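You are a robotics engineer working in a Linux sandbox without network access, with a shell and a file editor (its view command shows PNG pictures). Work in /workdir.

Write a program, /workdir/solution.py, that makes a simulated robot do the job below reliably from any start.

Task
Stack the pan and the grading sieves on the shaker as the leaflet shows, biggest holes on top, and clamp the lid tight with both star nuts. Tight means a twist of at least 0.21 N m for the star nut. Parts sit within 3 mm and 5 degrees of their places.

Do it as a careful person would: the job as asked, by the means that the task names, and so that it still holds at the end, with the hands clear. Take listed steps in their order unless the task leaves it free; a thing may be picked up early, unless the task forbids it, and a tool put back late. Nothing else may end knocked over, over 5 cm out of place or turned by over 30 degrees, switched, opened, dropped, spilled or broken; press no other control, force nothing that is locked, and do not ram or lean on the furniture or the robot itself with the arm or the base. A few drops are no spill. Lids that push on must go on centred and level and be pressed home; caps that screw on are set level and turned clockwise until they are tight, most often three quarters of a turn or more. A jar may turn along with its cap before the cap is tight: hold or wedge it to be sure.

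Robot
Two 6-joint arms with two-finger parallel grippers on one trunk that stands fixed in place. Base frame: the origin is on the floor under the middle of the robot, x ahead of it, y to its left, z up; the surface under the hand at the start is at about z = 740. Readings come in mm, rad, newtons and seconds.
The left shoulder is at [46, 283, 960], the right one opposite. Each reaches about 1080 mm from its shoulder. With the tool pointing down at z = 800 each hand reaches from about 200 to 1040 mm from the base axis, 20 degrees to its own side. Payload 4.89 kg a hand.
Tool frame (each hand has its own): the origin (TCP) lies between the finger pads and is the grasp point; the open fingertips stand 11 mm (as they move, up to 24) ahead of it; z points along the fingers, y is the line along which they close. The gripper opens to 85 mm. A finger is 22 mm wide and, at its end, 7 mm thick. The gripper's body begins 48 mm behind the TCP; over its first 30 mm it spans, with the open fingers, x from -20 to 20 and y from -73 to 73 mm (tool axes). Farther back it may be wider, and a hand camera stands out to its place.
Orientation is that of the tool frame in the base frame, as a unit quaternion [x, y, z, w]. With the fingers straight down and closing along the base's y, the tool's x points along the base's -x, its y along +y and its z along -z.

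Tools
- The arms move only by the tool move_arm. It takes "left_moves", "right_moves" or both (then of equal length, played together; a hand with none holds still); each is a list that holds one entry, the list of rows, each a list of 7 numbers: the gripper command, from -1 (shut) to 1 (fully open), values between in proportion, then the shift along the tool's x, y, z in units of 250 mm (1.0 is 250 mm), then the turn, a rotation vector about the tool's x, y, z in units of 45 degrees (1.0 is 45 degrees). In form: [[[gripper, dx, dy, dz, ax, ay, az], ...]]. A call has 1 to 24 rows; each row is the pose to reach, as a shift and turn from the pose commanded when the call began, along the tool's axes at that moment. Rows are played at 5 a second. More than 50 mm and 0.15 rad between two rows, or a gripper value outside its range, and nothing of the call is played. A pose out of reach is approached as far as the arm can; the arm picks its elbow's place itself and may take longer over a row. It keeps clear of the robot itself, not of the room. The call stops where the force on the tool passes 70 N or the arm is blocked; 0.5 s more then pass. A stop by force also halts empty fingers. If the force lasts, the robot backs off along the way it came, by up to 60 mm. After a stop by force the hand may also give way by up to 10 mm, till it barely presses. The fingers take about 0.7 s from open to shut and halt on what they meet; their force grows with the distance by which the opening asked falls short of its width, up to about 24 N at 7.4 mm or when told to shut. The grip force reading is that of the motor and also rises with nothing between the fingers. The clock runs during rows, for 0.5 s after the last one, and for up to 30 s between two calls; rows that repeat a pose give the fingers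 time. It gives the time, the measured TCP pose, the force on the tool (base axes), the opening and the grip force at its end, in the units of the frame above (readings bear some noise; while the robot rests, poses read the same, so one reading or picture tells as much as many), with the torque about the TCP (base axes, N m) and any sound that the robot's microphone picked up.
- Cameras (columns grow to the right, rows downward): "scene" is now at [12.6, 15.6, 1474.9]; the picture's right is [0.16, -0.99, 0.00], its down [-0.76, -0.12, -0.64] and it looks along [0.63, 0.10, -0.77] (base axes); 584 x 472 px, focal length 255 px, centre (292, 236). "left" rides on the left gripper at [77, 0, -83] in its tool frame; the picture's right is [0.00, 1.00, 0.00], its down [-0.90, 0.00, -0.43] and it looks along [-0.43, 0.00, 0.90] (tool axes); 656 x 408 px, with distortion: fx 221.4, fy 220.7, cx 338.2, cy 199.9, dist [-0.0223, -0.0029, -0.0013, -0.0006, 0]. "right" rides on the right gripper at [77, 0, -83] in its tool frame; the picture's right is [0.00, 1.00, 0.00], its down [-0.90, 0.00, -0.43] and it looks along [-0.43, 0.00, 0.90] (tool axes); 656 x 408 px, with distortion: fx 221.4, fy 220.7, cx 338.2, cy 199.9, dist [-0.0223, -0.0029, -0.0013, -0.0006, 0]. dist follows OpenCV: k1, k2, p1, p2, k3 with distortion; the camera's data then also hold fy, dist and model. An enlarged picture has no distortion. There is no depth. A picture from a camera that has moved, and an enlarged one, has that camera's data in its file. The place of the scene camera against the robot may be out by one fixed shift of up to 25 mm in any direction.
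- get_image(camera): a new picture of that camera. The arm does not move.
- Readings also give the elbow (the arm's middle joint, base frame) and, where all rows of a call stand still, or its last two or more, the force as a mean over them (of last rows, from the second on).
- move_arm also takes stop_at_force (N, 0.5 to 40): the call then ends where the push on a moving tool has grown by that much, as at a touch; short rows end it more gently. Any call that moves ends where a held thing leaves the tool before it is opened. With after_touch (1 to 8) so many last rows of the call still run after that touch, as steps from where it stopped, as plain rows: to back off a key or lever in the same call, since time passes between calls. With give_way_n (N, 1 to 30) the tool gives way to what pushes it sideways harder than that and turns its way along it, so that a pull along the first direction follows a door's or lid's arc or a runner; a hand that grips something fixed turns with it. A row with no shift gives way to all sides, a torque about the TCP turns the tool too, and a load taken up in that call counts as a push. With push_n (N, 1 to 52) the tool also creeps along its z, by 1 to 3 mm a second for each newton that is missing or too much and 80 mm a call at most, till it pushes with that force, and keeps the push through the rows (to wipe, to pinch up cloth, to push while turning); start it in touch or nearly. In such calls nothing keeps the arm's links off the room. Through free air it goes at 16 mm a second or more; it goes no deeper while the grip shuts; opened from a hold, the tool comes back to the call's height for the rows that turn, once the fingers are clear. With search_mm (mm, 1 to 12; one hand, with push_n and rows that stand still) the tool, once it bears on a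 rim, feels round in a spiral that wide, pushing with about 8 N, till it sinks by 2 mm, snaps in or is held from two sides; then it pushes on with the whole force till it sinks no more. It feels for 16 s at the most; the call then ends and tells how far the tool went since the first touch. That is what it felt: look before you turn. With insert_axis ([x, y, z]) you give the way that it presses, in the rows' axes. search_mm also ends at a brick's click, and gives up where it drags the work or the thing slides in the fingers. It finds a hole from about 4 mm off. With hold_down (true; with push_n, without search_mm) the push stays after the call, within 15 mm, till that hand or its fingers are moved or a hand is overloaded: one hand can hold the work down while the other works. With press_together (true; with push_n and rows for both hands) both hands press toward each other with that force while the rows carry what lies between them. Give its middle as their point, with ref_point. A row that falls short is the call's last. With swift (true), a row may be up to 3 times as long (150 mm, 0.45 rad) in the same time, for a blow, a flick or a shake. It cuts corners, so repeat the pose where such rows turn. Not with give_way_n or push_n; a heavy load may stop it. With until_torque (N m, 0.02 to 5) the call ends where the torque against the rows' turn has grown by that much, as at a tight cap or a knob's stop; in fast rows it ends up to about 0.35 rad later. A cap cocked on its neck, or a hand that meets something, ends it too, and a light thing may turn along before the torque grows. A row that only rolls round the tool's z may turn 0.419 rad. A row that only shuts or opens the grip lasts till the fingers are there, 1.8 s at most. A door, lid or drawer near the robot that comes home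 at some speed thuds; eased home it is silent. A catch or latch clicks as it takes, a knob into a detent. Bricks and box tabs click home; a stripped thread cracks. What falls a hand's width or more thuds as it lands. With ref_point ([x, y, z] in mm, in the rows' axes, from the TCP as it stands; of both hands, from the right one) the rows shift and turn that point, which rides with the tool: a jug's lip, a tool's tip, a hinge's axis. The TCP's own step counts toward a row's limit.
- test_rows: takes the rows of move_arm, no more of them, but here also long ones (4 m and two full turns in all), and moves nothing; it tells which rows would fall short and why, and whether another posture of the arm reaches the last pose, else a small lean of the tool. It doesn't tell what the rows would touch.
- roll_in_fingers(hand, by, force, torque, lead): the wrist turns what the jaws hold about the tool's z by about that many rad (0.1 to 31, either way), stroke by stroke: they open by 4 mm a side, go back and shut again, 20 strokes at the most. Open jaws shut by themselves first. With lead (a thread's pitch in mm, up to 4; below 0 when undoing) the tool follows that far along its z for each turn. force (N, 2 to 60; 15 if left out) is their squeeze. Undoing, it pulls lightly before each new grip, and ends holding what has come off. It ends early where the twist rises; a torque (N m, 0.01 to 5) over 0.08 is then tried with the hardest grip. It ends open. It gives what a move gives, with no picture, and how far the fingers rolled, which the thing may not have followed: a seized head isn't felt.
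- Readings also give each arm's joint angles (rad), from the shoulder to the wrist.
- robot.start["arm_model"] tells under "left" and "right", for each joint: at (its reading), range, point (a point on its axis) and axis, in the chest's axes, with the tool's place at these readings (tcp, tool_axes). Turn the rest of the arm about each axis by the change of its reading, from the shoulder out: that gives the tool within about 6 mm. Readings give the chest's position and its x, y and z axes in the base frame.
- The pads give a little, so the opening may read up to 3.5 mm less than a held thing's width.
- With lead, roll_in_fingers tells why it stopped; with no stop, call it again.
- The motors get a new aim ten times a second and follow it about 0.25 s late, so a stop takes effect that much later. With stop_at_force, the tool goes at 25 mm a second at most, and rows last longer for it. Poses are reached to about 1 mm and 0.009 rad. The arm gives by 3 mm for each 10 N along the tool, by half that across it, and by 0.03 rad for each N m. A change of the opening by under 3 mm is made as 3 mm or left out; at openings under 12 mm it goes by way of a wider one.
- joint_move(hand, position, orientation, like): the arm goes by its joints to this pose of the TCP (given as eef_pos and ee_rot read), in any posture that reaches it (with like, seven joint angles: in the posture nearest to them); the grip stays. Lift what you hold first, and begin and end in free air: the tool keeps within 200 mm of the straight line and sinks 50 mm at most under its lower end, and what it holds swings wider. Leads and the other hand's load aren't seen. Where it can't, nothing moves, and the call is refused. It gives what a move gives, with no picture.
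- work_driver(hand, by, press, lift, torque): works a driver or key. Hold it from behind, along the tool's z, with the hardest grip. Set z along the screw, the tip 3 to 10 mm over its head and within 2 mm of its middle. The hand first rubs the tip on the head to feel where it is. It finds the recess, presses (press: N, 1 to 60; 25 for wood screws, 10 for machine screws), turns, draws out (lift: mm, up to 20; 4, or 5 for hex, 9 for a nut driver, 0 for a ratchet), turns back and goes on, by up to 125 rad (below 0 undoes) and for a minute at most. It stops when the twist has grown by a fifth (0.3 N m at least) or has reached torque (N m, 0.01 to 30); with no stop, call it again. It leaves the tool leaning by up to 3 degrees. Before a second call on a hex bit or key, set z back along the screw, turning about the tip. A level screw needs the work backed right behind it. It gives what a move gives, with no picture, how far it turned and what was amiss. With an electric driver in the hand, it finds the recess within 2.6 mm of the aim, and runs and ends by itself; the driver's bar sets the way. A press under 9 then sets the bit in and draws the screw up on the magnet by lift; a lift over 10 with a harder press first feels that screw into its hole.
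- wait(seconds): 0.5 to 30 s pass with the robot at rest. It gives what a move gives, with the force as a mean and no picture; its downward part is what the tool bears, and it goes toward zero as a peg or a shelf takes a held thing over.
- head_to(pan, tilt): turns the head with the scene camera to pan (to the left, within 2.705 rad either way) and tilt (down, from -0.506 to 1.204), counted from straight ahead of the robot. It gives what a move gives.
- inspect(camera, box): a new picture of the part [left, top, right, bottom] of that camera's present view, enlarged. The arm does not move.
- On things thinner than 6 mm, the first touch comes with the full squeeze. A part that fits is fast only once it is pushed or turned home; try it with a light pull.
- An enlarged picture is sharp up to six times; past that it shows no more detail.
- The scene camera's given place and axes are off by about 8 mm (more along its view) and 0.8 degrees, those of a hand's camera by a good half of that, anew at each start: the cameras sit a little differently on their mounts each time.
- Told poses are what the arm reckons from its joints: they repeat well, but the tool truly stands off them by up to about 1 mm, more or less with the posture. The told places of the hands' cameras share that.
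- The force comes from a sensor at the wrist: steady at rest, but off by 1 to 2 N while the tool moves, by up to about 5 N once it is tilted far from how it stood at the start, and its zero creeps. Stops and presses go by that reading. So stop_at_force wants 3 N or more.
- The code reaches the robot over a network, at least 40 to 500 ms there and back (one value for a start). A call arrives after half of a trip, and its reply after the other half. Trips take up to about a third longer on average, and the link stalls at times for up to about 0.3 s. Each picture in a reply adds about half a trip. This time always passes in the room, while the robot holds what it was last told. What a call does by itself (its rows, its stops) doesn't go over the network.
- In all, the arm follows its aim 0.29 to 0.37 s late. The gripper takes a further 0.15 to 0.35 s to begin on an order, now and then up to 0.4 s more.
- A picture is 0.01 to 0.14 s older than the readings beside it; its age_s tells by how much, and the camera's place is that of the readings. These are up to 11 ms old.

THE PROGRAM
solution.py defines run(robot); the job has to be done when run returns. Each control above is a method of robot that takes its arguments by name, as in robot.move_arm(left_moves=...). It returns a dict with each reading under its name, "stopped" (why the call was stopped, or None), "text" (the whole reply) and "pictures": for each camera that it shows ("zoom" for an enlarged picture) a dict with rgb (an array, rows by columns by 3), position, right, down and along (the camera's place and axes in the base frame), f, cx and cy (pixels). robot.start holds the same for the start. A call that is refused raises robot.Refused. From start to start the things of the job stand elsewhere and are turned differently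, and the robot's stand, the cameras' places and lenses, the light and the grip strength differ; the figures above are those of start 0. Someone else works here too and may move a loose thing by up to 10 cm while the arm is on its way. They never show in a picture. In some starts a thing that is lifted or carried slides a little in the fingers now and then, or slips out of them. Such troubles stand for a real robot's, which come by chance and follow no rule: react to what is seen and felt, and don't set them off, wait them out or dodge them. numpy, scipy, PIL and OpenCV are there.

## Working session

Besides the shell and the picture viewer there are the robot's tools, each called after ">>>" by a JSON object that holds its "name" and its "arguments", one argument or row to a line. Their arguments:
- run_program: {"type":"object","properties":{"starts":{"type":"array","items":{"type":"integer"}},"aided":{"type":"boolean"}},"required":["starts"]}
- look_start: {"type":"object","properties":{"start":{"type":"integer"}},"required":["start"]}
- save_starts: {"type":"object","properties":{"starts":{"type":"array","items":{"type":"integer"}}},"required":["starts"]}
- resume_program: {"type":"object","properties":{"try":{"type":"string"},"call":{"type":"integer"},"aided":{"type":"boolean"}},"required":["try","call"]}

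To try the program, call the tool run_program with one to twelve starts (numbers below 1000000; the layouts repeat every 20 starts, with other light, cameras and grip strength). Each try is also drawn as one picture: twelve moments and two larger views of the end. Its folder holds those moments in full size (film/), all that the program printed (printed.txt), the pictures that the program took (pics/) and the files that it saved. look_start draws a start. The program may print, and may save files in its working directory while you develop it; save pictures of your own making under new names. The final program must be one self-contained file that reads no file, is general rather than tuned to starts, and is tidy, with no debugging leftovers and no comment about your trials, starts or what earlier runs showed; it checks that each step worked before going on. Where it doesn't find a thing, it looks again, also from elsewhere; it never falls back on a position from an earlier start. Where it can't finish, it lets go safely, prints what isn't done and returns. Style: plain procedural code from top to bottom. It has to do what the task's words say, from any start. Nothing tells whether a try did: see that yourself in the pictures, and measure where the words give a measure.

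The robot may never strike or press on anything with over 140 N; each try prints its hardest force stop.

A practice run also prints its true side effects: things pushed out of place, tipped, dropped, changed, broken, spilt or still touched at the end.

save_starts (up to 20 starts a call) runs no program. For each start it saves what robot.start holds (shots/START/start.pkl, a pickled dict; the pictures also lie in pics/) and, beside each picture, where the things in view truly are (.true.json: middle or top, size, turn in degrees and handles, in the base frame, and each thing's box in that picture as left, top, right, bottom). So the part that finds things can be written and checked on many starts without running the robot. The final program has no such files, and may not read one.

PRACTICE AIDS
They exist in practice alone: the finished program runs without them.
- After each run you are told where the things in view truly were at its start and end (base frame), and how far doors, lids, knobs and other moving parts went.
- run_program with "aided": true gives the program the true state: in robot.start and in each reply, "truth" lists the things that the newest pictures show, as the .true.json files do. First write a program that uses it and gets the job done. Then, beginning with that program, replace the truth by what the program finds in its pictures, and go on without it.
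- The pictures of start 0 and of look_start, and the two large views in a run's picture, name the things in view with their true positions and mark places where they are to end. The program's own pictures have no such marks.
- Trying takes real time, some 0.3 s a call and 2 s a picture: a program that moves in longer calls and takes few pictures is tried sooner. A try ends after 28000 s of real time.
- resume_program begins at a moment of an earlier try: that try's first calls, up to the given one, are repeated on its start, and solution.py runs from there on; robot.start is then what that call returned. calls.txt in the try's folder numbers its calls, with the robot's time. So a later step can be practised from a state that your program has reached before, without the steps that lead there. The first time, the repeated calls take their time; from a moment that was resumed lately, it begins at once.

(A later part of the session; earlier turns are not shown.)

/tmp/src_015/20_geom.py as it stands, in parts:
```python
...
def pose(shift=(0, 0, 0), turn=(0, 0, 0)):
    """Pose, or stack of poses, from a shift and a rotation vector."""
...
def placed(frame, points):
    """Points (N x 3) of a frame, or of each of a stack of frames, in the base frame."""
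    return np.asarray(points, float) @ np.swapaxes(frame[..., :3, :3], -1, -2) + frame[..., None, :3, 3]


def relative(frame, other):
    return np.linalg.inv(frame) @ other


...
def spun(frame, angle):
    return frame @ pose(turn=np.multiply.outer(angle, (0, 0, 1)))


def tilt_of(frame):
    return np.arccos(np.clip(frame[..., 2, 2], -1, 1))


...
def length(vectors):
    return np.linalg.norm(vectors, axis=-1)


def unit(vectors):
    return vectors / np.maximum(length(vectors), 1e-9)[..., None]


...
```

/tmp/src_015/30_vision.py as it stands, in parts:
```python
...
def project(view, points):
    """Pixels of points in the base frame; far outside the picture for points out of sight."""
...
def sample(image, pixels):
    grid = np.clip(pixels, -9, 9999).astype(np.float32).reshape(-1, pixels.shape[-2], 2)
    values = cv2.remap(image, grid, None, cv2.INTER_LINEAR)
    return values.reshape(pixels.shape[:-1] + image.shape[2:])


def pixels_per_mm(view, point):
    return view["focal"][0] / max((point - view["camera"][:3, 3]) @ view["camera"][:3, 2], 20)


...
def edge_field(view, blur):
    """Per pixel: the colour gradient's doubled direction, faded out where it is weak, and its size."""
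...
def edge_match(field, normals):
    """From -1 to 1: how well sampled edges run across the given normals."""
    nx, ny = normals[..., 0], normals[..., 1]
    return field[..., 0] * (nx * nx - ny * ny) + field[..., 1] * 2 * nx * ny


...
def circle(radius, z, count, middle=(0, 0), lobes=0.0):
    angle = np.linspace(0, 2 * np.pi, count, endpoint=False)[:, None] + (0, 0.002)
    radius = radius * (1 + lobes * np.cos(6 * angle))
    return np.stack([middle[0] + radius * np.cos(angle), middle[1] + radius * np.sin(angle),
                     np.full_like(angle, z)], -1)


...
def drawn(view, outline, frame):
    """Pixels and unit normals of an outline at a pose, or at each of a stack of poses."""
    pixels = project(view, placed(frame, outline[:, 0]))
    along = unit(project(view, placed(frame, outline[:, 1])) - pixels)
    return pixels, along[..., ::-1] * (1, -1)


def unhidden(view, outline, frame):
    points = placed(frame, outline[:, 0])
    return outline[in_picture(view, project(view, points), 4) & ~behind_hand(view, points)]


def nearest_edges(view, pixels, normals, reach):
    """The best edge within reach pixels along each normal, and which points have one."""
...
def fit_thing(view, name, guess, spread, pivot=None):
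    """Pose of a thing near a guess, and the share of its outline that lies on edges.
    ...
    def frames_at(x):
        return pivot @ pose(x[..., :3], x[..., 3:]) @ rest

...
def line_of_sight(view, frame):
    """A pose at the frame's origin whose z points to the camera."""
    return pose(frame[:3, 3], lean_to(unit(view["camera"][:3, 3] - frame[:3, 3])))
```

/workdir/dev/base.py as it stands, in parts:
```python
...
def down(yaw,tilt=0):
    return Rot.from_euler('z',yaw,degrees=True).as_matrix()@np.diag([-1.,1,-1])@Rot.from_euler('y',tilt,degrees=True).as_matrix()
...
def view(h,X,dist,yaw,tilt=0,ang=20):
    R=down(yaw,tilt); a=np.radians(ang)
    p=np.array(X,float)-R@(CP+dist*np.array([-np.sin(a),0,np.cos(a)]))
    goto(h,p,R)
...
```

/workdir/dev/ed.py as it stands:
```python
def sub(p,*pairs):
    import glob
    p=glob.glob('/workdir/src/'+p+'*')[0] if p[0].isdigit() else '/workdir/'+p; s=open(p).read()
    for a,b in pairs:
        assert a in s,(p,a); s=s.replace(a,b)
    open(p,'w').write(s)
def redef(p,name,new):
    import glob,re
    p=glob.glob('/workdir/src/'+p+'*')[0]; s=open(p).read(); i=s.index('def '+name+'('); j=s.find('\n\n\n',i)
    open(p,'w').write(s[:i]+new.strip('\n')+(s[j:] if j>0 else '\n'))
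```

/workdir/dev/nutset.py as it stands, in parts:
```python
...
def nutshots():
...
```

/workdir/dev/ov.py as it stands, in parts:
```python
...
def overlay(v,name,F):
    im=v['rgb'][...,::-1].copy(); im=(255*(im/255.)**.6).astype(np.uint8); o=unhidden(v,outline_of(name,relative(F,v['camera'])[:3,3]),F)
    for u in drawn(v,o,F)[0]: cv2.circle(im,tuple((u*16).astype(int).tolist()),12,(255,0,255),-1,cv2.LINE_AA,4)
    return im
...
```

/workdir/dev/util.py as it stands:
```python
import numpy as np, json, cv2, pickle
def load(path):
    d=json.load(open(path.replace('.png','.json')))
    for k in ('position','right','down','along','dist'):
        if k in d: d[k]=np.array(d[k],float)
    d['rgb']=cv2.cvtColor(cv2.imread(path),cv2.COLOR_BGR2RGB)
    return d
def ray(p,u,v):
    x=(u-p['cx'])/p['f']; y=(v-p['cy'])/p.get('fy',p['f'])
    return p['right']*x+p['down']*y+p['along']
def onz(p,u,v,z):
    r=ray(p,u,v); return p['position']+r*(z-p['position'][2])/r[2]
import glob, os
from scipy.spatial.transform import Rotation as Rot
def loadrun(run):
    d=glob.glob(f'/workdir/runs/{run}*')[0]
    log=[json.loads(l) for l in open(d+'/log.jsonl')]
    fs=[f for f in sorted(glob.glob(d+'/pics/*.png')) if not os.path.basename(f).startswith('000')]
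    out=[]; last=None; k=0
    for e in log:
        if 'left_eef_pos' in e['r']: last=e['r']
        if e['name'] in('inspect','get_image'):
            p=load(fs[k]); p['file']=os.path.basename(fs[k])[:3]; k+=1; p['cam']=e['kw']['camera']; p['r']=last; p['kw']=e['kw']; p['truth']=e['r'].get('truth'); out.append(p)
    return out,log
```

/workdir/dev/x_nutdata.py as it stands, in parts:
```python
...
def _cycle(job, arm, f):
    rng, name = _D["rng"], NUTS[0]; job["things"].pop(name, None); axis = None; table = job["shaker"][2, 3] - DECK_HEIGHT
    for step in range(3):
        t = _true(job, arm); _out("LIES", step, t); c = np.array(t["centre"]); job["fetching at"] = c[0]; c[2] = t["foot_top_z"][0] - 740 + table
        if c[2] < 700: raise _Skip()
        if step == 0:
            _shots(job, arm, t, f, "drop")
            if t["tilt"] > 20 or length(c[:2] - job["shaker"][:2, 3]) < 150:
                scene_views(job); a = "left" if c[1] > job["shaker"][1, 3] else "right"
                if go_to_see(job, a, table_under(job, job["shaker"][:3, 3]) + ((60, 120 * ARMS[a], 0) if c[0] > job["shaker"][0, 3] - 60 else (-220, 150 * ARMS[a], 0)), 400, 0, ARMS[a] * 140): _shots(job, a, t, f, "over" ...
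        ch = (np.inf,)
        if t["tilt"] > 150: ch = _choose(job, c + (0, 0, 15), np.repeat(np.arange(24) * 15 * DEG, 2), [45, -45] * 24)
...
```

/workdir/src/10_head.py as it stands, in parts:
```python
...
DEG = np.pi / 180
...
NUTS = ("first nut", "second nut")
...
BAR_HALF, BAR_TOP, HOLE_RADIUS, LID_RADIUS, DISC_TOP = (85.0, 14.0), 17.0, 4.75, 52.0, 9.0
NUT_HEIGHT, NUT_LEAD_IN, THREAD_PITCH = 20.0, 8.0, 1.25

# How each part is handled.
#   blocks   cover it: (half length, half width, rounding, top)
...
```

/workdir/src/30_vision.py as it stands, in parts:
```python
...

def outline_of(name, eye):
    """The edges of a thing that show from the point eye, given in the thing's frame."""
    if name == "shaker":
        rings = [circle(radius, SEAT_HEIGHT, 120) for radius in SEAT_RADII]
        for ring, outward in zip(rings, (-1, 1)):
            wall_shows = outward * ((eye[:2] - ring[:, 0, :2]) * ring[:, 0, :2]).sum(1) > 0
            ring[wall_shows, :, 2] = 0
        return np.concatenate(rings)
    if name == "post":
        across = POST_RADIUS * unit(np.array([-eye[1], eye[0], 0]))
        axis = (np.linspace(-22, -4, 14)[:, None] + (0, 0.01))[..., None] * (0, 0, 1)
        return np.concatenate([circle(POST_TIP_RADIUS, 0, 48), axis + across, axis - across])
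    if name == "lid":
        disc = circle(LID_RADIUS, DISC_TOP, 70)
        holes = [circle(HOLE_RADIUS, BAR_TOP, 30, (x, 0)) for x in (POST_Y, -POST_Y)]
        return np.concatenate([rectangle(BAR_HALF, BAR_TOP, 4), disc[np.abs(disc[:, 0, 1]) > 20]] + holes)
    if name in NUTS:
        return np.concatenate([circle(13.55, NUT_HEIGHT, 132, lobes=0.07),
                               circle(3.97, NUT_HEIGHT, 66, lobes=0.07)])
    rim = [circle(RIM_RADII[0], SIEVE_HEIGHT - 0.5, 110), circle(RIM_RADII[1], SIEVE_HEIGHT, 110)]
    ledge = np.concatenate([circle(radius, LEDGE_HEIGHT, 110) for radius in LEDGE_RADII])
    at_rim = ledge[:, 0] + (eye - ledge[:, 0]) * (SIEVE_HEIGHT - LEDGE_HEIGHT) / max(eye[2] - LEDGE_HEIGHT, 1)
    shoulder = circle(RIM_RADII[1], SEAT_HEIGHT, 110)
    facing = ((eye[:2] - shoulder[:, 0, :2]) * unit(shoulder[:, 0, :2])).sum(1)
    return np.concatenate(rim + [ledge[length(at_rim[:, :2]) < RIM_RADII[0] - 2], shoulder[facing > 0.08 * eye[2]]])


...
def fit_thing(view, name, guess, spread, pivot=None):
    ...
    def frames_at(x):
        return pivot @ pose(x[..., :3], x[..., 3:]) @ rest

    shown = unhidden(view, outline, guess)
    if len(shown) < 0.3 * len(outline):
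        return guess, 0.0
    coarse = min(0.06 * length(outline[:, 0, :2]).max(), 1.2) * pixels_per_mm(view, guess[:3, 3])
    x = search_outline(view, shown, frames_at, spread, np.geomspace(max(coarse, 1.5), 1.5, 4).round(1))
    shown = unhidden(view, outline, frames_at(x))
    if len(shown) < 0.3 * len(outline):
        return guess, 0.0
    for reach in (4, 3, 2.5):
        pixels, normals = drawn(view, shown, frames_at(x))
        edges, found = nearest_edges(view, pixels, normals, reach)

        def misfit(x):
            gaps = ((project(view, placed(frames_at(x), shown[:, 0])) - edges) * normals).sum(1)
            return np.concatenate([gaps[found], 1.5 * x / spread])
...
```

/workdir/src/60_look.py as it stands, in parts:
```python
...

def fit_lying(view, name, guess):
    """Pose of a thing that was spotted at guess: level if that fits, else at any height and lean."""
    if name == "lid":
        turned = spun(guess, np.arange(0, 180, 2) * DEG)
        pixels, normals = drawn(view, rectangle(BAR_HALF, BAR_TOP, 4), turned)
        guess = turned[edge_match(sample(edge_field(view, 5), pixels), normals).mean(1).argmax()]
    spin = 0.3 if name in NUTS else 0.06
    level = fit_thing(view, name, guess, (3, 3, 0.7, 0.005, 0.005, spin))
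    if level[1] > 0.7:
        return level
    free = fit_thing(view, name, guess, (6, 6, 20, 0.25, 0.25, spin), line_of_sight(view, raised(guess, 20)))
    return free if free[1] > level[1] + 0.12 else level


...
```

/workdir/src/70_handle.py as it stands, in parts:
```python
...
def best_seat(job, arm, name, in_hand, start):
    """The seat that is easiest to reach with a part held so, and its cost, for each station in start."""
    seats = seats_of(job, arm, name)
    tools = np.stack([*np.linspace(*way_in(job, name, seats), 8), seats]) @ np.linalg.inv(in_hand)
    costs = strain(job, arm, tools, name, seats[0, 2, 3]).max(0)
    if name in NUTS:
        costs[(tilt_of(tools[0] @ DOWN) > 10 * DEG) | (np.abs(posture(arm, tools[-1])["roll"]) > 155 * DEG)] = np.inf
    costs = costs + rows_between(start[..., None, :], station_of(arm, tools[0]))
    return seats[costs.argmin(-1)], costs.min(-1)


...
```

View /tmp/a.png

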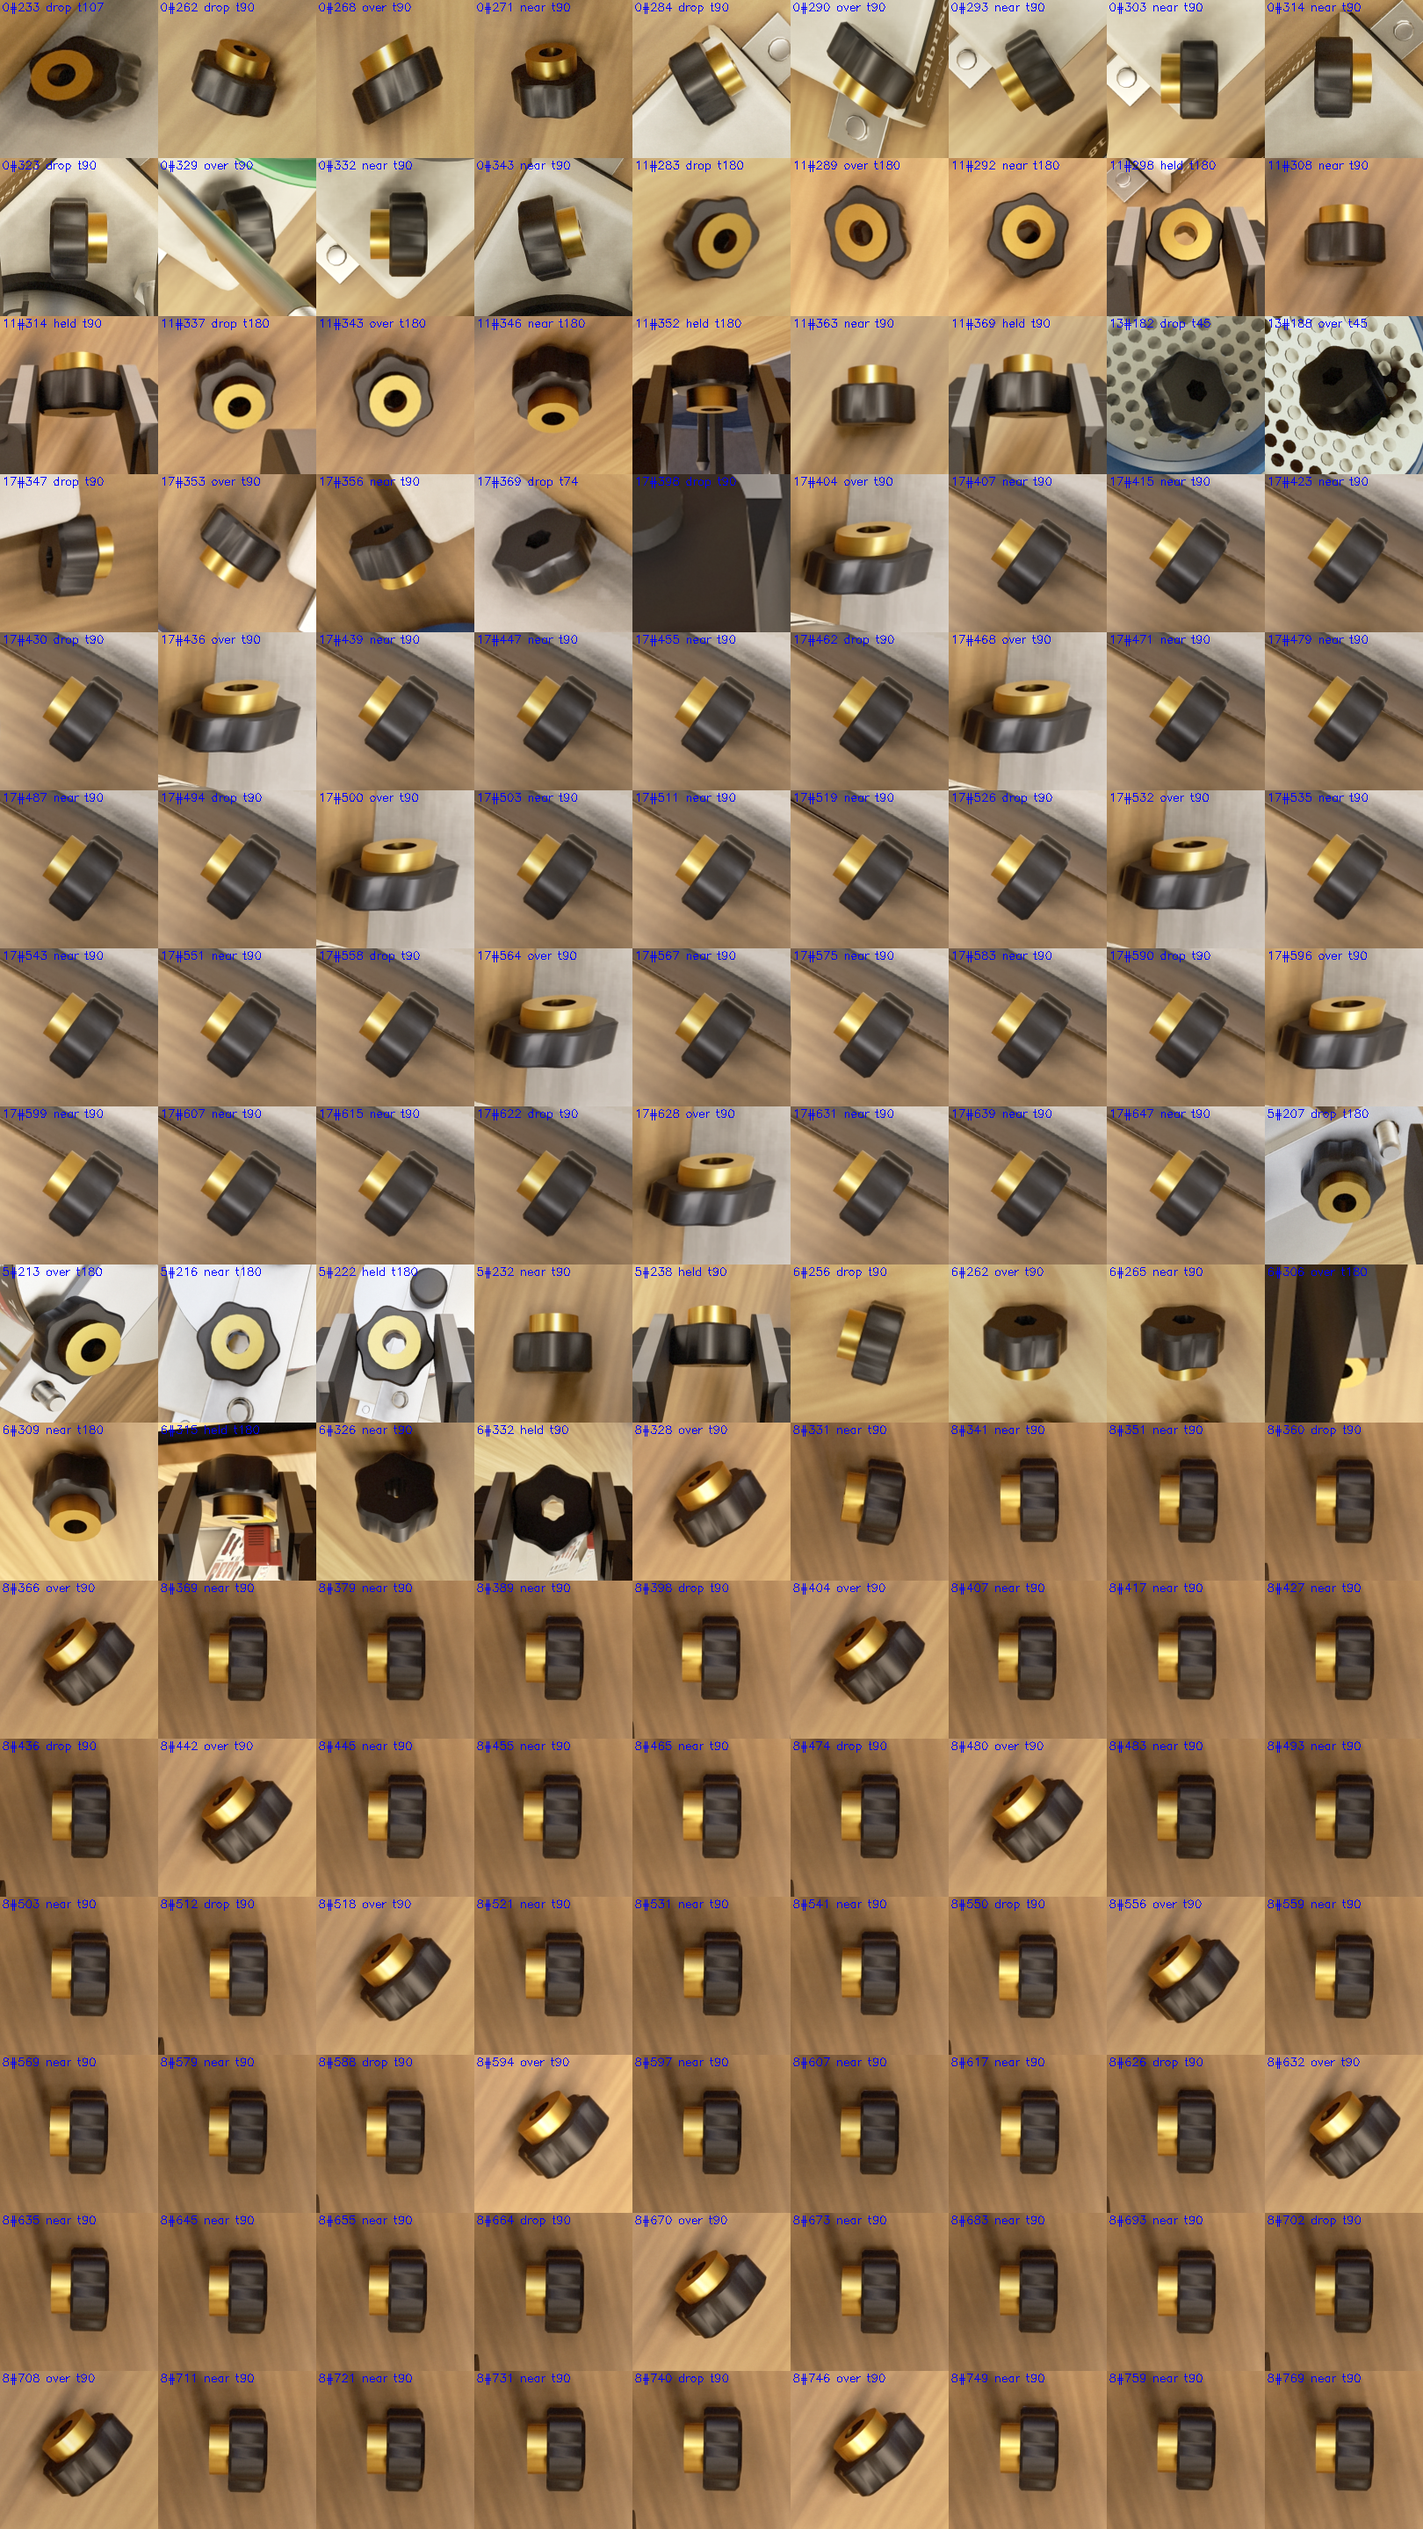

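```bash
cd /workdir; cp -r src /tmp/src_016; cd dev; python3 - <<'E'
from ed import *
sub('10',('NUT_HEIGHT, NUT_LEAD_IN, THREAD_PITCH = 20.0, 8.0, 1.25\n','NUT_HEIGHT, NUT_LEAD_IN, THREAD_PITCH = 20.0, 8.0, 1.25\nHUB_RADII, HUB_HEIGHT, STAR_RADIUS, STAR_MIDDLE, LOBES = (4.3, 9.6), 7.0, 14.6, 13.5, 0.07\n'))
sub('30',('''    if name in NUTS:
        return np.concatenate([circle(13.55, NUT_HEIGHT, 132, lobes=0.07),
                               circle(3.97, NUT_HEIGHT, 66, lobes=0.07)])
''','''    if name in NUTS:
        return nut_outline(eye)
'''),('def outline_of(','''def nut_outline(eye):
    """From above, the edges of a nut's top face; from elsewhere, the contours of its star and its hub."""
    if eye[2] - NUT_HEIGHT > 0.7 * length(eye[:2]):
        return np.concatenate([circle(13.55, NUT_HEIGHT, 132, lobes=LOBES), circle(3.97, NUT_HEIGHT, 66, lobes=LOBES)])
    edges = [circle(HUB_RADII[1], 0, 70)] + [circle(HUB_RADII[0], 0, 30)] * int(eye[2] < -0.3 * length(eye))
    for z, outward in ((HUB_HEIGHT + 0.9, -1), (NUT_HEIGHT - 0.9, 1)):
        ring = circle(STAR_RADIUS, z, 108, lobes=LOBES)
        wall_shows = np.cross(eye - ring[:, 0], ring[:, 1] - ring[:, 0])[:, 2] > 0
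        edges.append(ring[wall_shows != (outward * (eye[2] - z) > 0)])
    for ring, height in ((circle(HUB_RADII[1], 1, 180), 5), (circle(STAR_RADIUS, HUB_HEIGHT + 2, 180, lobes=LOBES), 9)):
        aside = np.cross(unit((ring[:, 0] - eye) * (1, 1, 0)), eye)[:, 2]
        line = (np.linspace(0, height, int(2 * height * length(unit(eye)[:2])))[:, None] + (0, 0.01))[..., None]
        edges += [ring[index, 0] + line * (0, 0, 1) for index in (aside.argmin(), aside.argmax())]
    edges = np.concatenate(edges)
    rays = edges[:, :1] + np.arange(1, 32)[:, None] * unit(eye - edges[:, :1])
    solid = np.interp(rays[..., 2], (0, 0.1, HUB_HEIGHT, HUB_HEIGHT + 0.1, NUT_HEIGHT - 0.1, NUT_HEIGHT),
                      np.repeat((0, HUB_RADII[1] - 0.3, STAR_RADIUS - 1.3, 0), (1, 2, 2, 1)))
    return edges[(length(rays[..., :2]) >= solid).all(1)]


def outline_of('''))
E
python3 - <<'E'
from nutset import *
ims=[]
for id,tag,t,axis,v,w,sh,th in nutshots():
    if id in('11#363','6#265','8#328','11#346'):
        im=(255*(v['rgb'][...,::-1]/255.)**.55).astype(np.uint8); c=project(v,np.array(t['centre'],float)); r=int(21*pixels_per_mm(v,np.array(t['centre'])))
        ims.append(cv2.resize(cv2.getRectSubPix(im,(2*r,2*r),tuple(c.tolist())),(380,380),interpolation=cv2.INTER_CUBIC))
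cv2.imwrite('/tmp/a.png',np.hstack(ims))
E
```

```text
(no output)
```

View /tmp/a.png

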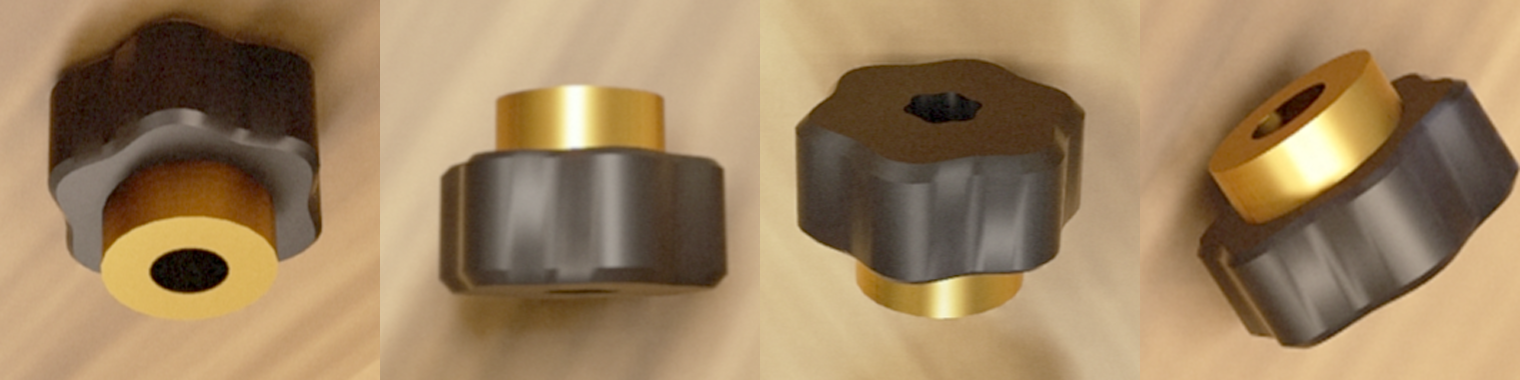

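```bash
cd /workdir/dev; python3 - <<'E'
from ed import *
sub('10',('HUB_RADII, HUB_HEIGHT, STAR_RADIUS, STAR_MIDDLE, LOBES = (4.3, 9.6), 7.0, 14.6, 13.5, 0.07\n',
'''HUB_RADII, STAR_MIDDLE, STAR_RADIUS, LOBES = (4.3, 9.6), 13.5, 15.6, 0.07
STAR_PROFILE = ((9.6, 7), (13.55, 7), (14.6, 8), (14.6, 19), (13.55, 20), (3.97, 20))
'''))
redef('30','nut_outline','''
def nut_outline(eye):
    """From above, the edges of a nut's top face; from elsewhere, the contours of its star and its hub."""
    rings = np.stack([circle(radius, z, 132, lobes=LOBES) for radius, z in STAR_PROFILE])
    if eye[2] - NUT_HEIGHT > 0.7 * length(eye[:2]):
        return np.concatenate([rings[-2], rings[-1, ::2]])
    outward = np.cross(rings[:-1, :, 1] - rings[:-1, :, 0], np.diff(rings[:, :, 0], axis=0))
    shows = (outward * (eye - rings[:-1, :, 0])).sum(-1) > 0
    edges = [rings[1:-1][shows[1:] != shows[:-1]], circle(HUB_RADII[1], 0, 80)]
    if eye[2] < -0.3 * length(eye):
        edges.append(circle(HUB_RADII[0], 0, 36))
    for ring, height in ((circle(HUB_RADII[1], 0, 132), 6), (rings[2], 10)):
        aside = np.cross(unit((ring[:, 0] - eye) * (1, 1, 0)), eye)[:, 2]
        line = np.linspace(1, height, int(2 * height * length(unit(eye)[:2])))[:, None] + (0, 0.01)
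        edges += [ring[index, 0] + line[..., None] * (0, 0, 1) for index in (aside.argmin(), aside.argmax())]
    edges = np.concatenate(edges)
    rays = edges[:, :1] + np.arange(1, 32)[:, None] * unit(eye - edges[:, :1])
    radius, z = length(rays[..., :2]), rays[..., 2]
    inside = (z < NUT_HEIGHT) & ((z > 0) & (radius < 9.4) | (z > STAR_PROFILE[0][1]) & (radius < 13.5))
    return edges[~inside.any(1)]
''')
sub('30',('''    shown = unhidden(view, outline, frames_at(x))
''','''    outline = outline_of(name, relative(frames_at(x), view["camera"])[:3, 3])
    shown = unhidden(view, outline, frames_at(x))
'''))
sub('60',('def fit_lying(','''def resting(footing, tilt, spin=0.0):
    """Pose of a nut whose star is over the footing: upright, on its side or upside down."""
    height = np.interp(tilt, (0, np.pi / 2, np.pi), (STAR_MIDDLE, STAR_RADIUS, NUT_HEIGHT - STAR_MIDDLE))
    return spun(footing @ pose((0, 0, height), (0, tilt, 0)), spin) @ pose((0, 0, -STAR_MIDDLE))


def fit_toppled(view, name, guess):
    """Pose of a nut that was spotted at guess, whichever way it lies, and the quality of the fit."""
    turns = [(np.pi / 2, yaw * DEG) for yaw in range(0, 360, 15)] + [(0, 0), (np.pi, 0)]
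    shifts = pose([(x, y, 0) for x in range(-10, 11, 2) for y in range(-10, 11, 2)])
    field, ranked = edge_field(view, max(1.5, round(0.8 * pixels_per_mm(view, guess[:3, 3]), 1))), []
    for frame in [resting(spun(guess, yaw), tilt, spin * DEG) for tilt, yaw in turns for spin in (0, 20, 40)]:
        pixels, normals = drawn(view, nut_outline(relative(frame, view["camera"])[:3, 3]), shifts @ frame)
        score = edge_match(sample(field, pixels), normals).mean(1)
        ranked.append((score.max(), shifts[score.argmax()] @ frame))
    fits = []
    for _, frame in sorted(ranked, key=lambda entry: -entry[0])[:4]:
        for spread in ((1.5, 1.5, 2, 0.2, 0.2, 0.2), (0.5, 0.5, 2, 0.05, 0.05, 0.05)):
            pivot = line_of_sight(view, frame @ pose((0, 0, STAR_MIDDLE)))
            frame, quality = fit_thing(view, name, frame, spread, pivot)
        fits.append((frame, quality))
    return max(fits, key=lambda fit: fit[1])


def fit_lying('''))
E
cat > evalnut.py <<'E'
from nutset import *
rng=np.random.default_rng(1); ims=[]
for id,tag,t,axis,v,w,sh,th in nutshots():
    s,n=map(int,id.split('#'))
    if v['dist'] is not None or tag=='held' or (s==17 and n>410) or (s==8 and n>345): continue
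    g=pose((*(np.array(t['centre'][:2])+rng.normal(size=2)*2),t['foot_top_z'][0] if t['tilt']!=90 else t['centre'][2]-15.6)); t0=time.time()
    F,q=fit_toppled(v,NUTS[0],g); dt=time.time()-t0; q0=fit_thing(v,NUTS[0],g,(3,3,.7,.005,.005,.3))[1]
    print(id,tag,t['tilt'],'->%d q%.2f (%.2f)'%(tilt_of(F)/DEG,q,q0),(placed(F,[(0,0,10)])[0]-t['centre']).round(),end=' | ')
    im=overlay(v,NUTS[0],F); c=project(v,np.array(t['centre'],float)); r=int(24*pixels_per_mm(v,np.array(t['centre'])))
    im=cv2.resize(cv2.getRectSubPix(im,(2*r,2*r),tuple(c.tolist())),(240,240),interpolation=cv2.INTER_AREA); cv2.putText(im,'%s q%.2f'%(id,q),(2,12),0,.42,(255,0,0),1); ims.append((q-(abs(tilt_of(F)/DEG-t['tilt'])>15),im))
ims=[i for q,i in sorted(ims,key=lambda x:x[0])[:12]]; print(dt)
cv2.imwrite('/tmp/a.png',np.vstack([np.hstack(ims[k:k+6]) for k in range(0,12,6)]))
E
python3 evalnut.py
```

```text
0#217 drop 0 ->20 q0.33 (0.22) [3. 8. 0.] | 0#220 near 0 ->2 q0.88 (0.91) [-1. -1.  0.] | 0#233 drop 107 ->105 q0.78 (0.32) [-3. -0.  2.] | 0#246 drop 0 ->0 q0.00 (0.00) [-1. -1.  0.] | 0#249 near 0 ->1 q0.84 (0.85) [-0. -0.  0.] | 0#262 drop 90 ->89 q0.78 (0.24) [-0.  4.  7.] | 0#268 over 90 ->89 q0.82 (0.21) [-2. -0.  7.] | 0#271 near 90 ->89 q0.82 (0.23) [-1.  2.  2.] | 0#284 drop 90 ->89 q0.65 (0.23) [-1.  1.  7.] | 0#290 over 90 ->91 q0.70 (0.19) [ 3. -1. -7.] | 0#293 near 90 ->89 q0.76 (0.26) [-0. -2.  1.] | 0#303 near 90 ->91 q0.82 (0.21) [-0. -1.  3.] | 0#314 near 90 ->91 q0.82 (0.27) [-1.  1.  2.] | 0#323 drop 90 ->89 q0.81 (0.29) [-1.  1.  4.] | 0#329 over 90 ->91 q0.47 (0.18) [ 2. -1. -1.] | 0#332 near 90 ->90 q0.82 (0.27) [ 0. -2.  3.] | 0#343 near 90 ->87 q0.63 (0.24) [-1.  1.  3.] | 10#216 drop 0 ->1 q0.85 (0.84) [-3.  7.  3.] | 10#219 near 0 ->0 q0.84 (0.82) [ 0. -0.  1.] | 11#246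 drop 0 ->89 q0.00 (0.00) [8. 6. 6.] | 11#249 near 0 ->1 q0.83 (0.82) [ 1.  1. -0.] | 11#267 drop 0 ->0 q0.86 (0.86) [2. 0. 0.] | 11#270 near 0 ->2 q0.90 (0.86) [ 2.  0. -0.] | 11#283 drop 180 ->179 q0.87 (0.63) [ 0. -0.  4.] | 11#289 over 180 ->179 q0.79 (0.77) [ 0. -1.  5.] | 11#292 near 180 ->179 q0.96 (0.77) [ 0. -1.  1.] | 11#308 near 90 ->88 q0.86 (0.24) [ 0. -0.  1.] | 11#324 near 0 ->3 q0.97 (0.92) [-0.  0.  0.] | 11#337 drop 180 ->178 q0.82 (0.33) [ 2. -1.  2.] | 11#343 over 180 ->179 q0.88 (0.77) [ 2. -1.  5.] | 11#346 near 180 ->179 q0.77 (0.52) [ 1. -1.  1.] | 11#363 near 90 ->91 q0.65 (0.17) [ 1.  1. -0.] | 11#379 near 0 ->2 q0.90 (0.86) [ 0. -0.  1.] | 12#279 drop 0 ->1 q0.86 (0.85) [-3.  2.  2.] | 12#282 near 0 ->2 q0.96 (0.95) [ 1. -0.  1.] | 13#161 drop 0 ->89 q0.00 (0.00) [-4. -9.  6.] | 13#166 over 0 ->0 q1.00 (1.00) [ 1. -1.  0.] | 13#169 near 0 ->15 q0.85 (0.99) [ 0. -4.  2.] | 13#182 drop 45 ->71 q0.42 (0.40) [-1.  2.  8.] | 13#188 over 45 ->63 q0.22 (0.23) [-0.  2.  1.] | 13#195 drop 13 ->104 q0.32 (0.22) [10.  2. -1.] | 13#200 over 13 ->78 q0.28 (0.13) [ -9. -12.  -7.] | 13#205 near 13 ->83 q0.50 (0.28) [ 5. -2.  6.] | 13#213 near 0 ->13 q0.76 (0.99) [-2.  1.  1.] | 13#226 drop 0 ->15 q0.81 (1.00) [0. 2. 6.] | 13#233 over 0 ->10 q0.77 (1.00) [ 2. -2. -0.] | 13#238 near 0 ->11 q0.73 (0.99) [-1. -2.  4.] | 17#331 drop 0 ->0 q0.00 (0.00) [0. 1. 0.] | 17#334 near 0 ->2 q0.82 (0.80) [ 1. -1.  0.] | 17#347 drop 90 ->88 q0.68 (0.17) [ 0. -1.  2.] | 17#353 over 90 ->91 q0.74 (0.23) [  1.   1. -10.] | 17#356 near 90 ->88 q0.73 (0.24) [ 0. -1.  1.] | 17#369 drop 74 ->74 q0.93 (0.26) [ 3. -1. -1.] | 17#382 drop 0 ->1 q0.50 (0.45) [-5.  9.  5.] | 17#385 near 0 ->1 q0.85 (0.84) [-0.  1.  1.] | 17#398 drop 90 ->89 q0.00 (0.00) [ 4. 10.  0.] | 17#404 over 90 ->89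 q0.73 (0.19) [-5.  2.  5.] | 17#407 near 90 ->91 q0.82 (0.24) [-1. -0.  5.] | 2#228 drop 16 ->89 q0.00 (0.00) [ -5. -12.   1.] | 2#231 near 16 ->85 q0.35 (0.15) [-10.   1.   4.] | 2#239 near 15 ->31 q0.25 (0.19) [ -8. -14.  -4.] | 2#249 near 0 ->0 q0.71 (0.70) [ 0. -0. -0.] | 2#267 drop 0 ->0 q0.95 (0.96) [-0. -1.  0.] | 2#270 near 0 ->2 q0.88 (0.91) [-0. -1.  0.] | 21#244 drop 0 ->89 q0.00 (0.00) [11.  3.  6.] | 21#247 near 0 ->3 q0.91 (0.86) [-0. -2. -0.] | 3#213 drop 0 ->89 q0.00 (0.00) [-4. -5.  6.] | 3#216 near 0 ->0 q0.75 (0.73) [-1.  1. -1.] | 5#191 drop 0 ->89 q0.00 (0.00) [4. 7. 6.] | 5#194 near 0 ->1 q0.84 (0.83) [ 1. -0.  1.] | 5#207 drop 180 ->179 q0.81 (0.26) [-1.  0.  2.] | 5#213 over 180 ->179 q0.81 (0.24) [ 1. -0.  1.] | 5#216 near 180 ->179 q0.90 (0.67) [-0. -0.  2.] | 5#232 near 90 ->89 q0.76 (0.20) [ 0. -0. -2.] | 5#248 near 0 ->3 q0.98 (0.91) [-0.  1.  0.] | 6#240 drop 0 ->95 q0.22 (0.12) [ -1. -12.   6.] | 6#243 near 0 ->2 q0.93 (0.91) [-0.  0.  1.] | 6#256 drop 90 ->89 q0.83 (0.26) [-3.  2.  4.] | 6#262 over 90 ->88 q0.89 (0.22) [0. 2. 4.] | 6#265 near 90 ->88 q0.91 (0.32) [-1.  1.  2.] | 6#278 drop 0 ->0 q1.00 (1.00) [-1.  1.  0.] | 6#284 over 0 ->6 q0.86 (1.00) [-2. -1. -0.] | 6#287 near 0 ->1 q0.80 (0.79) [-1. -0.  1.] | 6#306 over 180 ->89 q0.00 (0.00) [ -8. -10.   6.] | 6#309 near 180 ->179 q0.82 (0.41) [ 1. -1.  2.] | 6#326 near 90 ->22 q0.24 (0.29) [-1. -1. -2.] | 6#342 near 0 ->2 q0.98 (0.89) [-1.  2.  1.] | 8#280 drop 0 ->0 q0.00 (0.00) [-13.  -8.   0.] | 8#283 near 0 ->3 q0.77 (0.76) [-0. -2. -0.] | 8#301 drop 0 ->89 q0.00 (0.00) [11. 12.  6.] | 8#306 over 0 ->0 q1.00 (1.00) [ 0. -0.  1.] | 8#309 near 0 ->0 q0.77 (0.78) [-0. -0.  1.] | 8#328 over 90 ->89 q0.79 (0.21) [ 1. -0.  6.] | 8#331 near 90 ->90 q0.77 (0.31) [-1. -2.  3.] | 8#341 near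 90 ->90 q0.84 (0.25) [-1. -2.  2.] | 2.50543475151062
```

View /tmp/a.png

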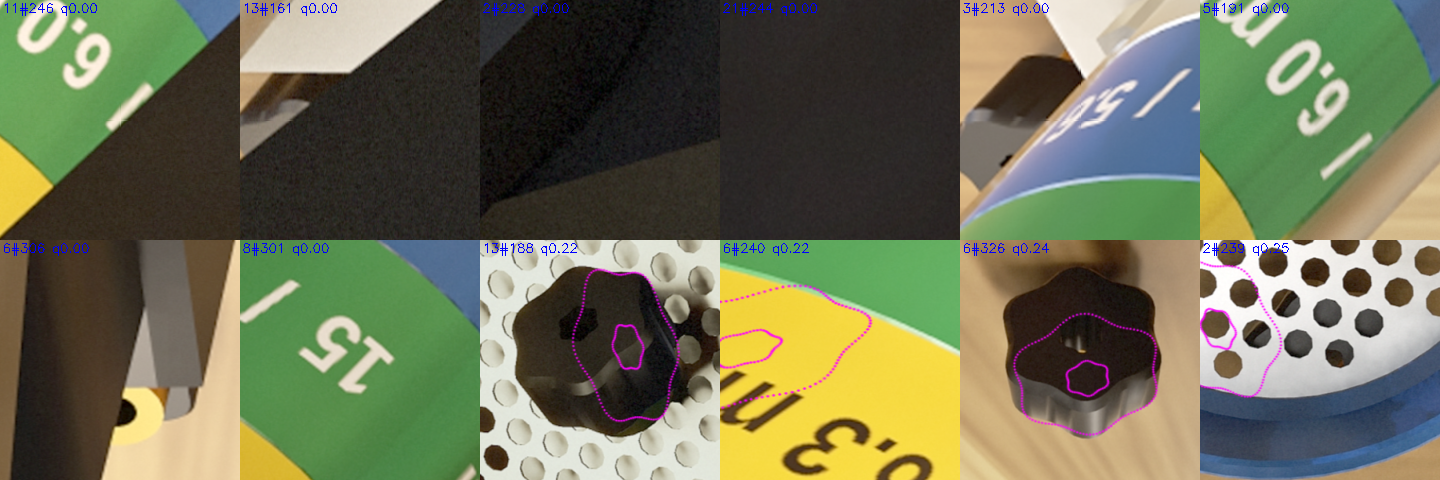

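```bash
cd /workdir/dev; python3 - <<'E'
from ed import *
sub('30',('''def nut_outline(eye):
    """From above, the edges of a nut's top face; from elsewhere, the contours of its star and its hub."""
''','''def nut_contour(eye):
    """The contours of a nut's star and hub, seen from any side."""
'''),('''    if eye[2] - NUT_HEIGHT > 0.7 * length(eye[:2]):
        return np.concatenate([rings[-2], rings[-1, ::2]])
''',''),('''    if name in NUTS:
        return nut_outline(eye)
''','''    if name == "toppled nut":
        return nut_contour(eye)
    if name in NUTS:
        return np.concatenate([circle(*STAR_PROFILE[-2], 132, lobes=LOBES), circle(*STAR_PROFILE[-1], 66, lobes=LOBES)])
'''))
sub('60',('nut_outline','nut_contour'),('def fit_toppled(view, name, guess)','def fit_toppled(view, guess)'),('frame, quality = fit_thing(view, name, frame, spread, pivot)','frame, quality = fit_thing(view, "toppled nut", frame, spread, pivot)'))
E
cat > /tmp/t.py <<'E'
from nutset import *
import data
rng=np.random.default_rng(1); R=[]
for id,tag,t,axis,v,w,sh,th in nutshots():
    s,n=map(int,id.split('#'))
    if v['dist'] is not None or tag!='near' or (s==17 and n>410) or (s==8 and n>345) or t['tilt']<60: continue
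    g=pose((*(np.array(t['centre'][:2])),t['foot_top_z'][0] if t['tilt']!=90 else t['centre'][2]-15.6))
    F,q=fit_toppled(v,g); print(id,t['tilt'],'->%d q%.2f'%(tilt_of(F)/DEG,q),end=' | ')
    c=placed(F,[(0,0,10)])[0]; e=v['camera'][:3,3]; zt=(t['centre'][2] if t['tilt']!=90 else t['centre'][2]-.4)+sh[2,3]-784; F=pose((c-e)*((zt-e[2])/(c[2]-e[2])-1))@F
    o=nut_contour(relative(F,v['camera'])[:3,3]); p,nn=drawn(v,o,F); ed,found=nearest_edges(v,p,nn,3); ppm=pixels_per_mm(v,c)
    out=np.sign(((p-project(v,placed(F,o[:,0]*(0,0,0.5)+(0,0,5))))*nn).sum(1)); g=((ed-p)*nn).sum(1)*out/ppm
    R+=[(length(a[:2]),a[2],np.cos(6*np.arctan2(a[1],a[0])),b,f) for a,b,f in zip(o[:,0],g,found)]
R=np.array(R); print()
for nm,m in [('hub',(R[:,1]==0)&(R[:,0]>8)),('hubside',(R[:,1]>0)&(R[:,1]<6.5)),('side',(R[:,1]>8.5)&(R[:,1]<18.5))]+[('z%d %s'%(z,k),(R[:,1]==z)&(abs(R[:,2]-k)<.35)) for z in(7,8,19,20) for k in(-1,0,1)]:
    x=R[m&(R[:,4]>0),3]; print(nm,m.sum(),len(x),'%.2f %.2f'%(np.median(x),np.std(x)) if len(x) else '',end=' | ')
E
PYTHONPATH=. python3 /tmp/t.py
```

```text
Traceback (most recent call last):
  File "/tmp/t.py", line 1, in <module>
    from nutset import *
  File "/workdir/dev/nutset.py", line 1, in <module>
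    from ov import *
  File "/workdir/dev/ov.py", line 1, in <module>
    from data import *
  File "/workdir/dev/data.py", line 2, in <module>
    from util import *
  File "/workdir/dev/util.py", line 1, in <module>
    import numpy as np, json, cv2, pickle
ModuleNotFoundError: No module named 'cv2'
```

```bash
cd /workdir/dev; cp /tmp/t.py t1.py; python3 t1.py
```

```text
0#271 90 ->89 q0.79 | 0#293 90 ->89 q0.77 | 0#303 90 ->91 q0.82 | 0#314 90 ->91 q0.82 | 0#332 90 ->90 q0.82 | 0#343 90 ->87 q0.71 | 11#292 180 ->2 q0.99 | 11#308 90 ->88 q0.88 | 11#346 180 ->179 q0.77 | 11#363 90 ->91 q0.66 | 17#356 90 ->88 q0.74 | 17#407 90 ->91 q0.82 | 5#216 180 ->0 q0.99 | 5#232 90 ->89 q0.76 | 6#265 90 ->88 q0.91 | 6#309 180 ->179 q0.82 | 6#326 90 ->92 q0.98 | 8#331 90 ->89 q0.70 | 8#341 90 ->90 q0.82 | 
hub 882 718 0.08 0.15 | hubside 302 265 -0.12 0.17 | side 610 579 0.23 0.14 | z7 -1 125 112 0.08 0.12 | z7 0 104 91 0.08 0.13 | z7 1 179 166 0.04 0.11 | z8 -1 52 43 0.19 0.27 | z8 0 35 32 0.23 0.23 | z8 1 72 54 0.31 0.11 | z19 -1 120 86 -0.28 0.28 | z19 0 89 77 -0.28 0.31 | z19 1 185 142 -0.26 0.26 | z20 -1 183 169 0.12 0.19 | z20 0 154 136 0.17 0.18 | z20 1 254 227 0.19 0.16 | 
```

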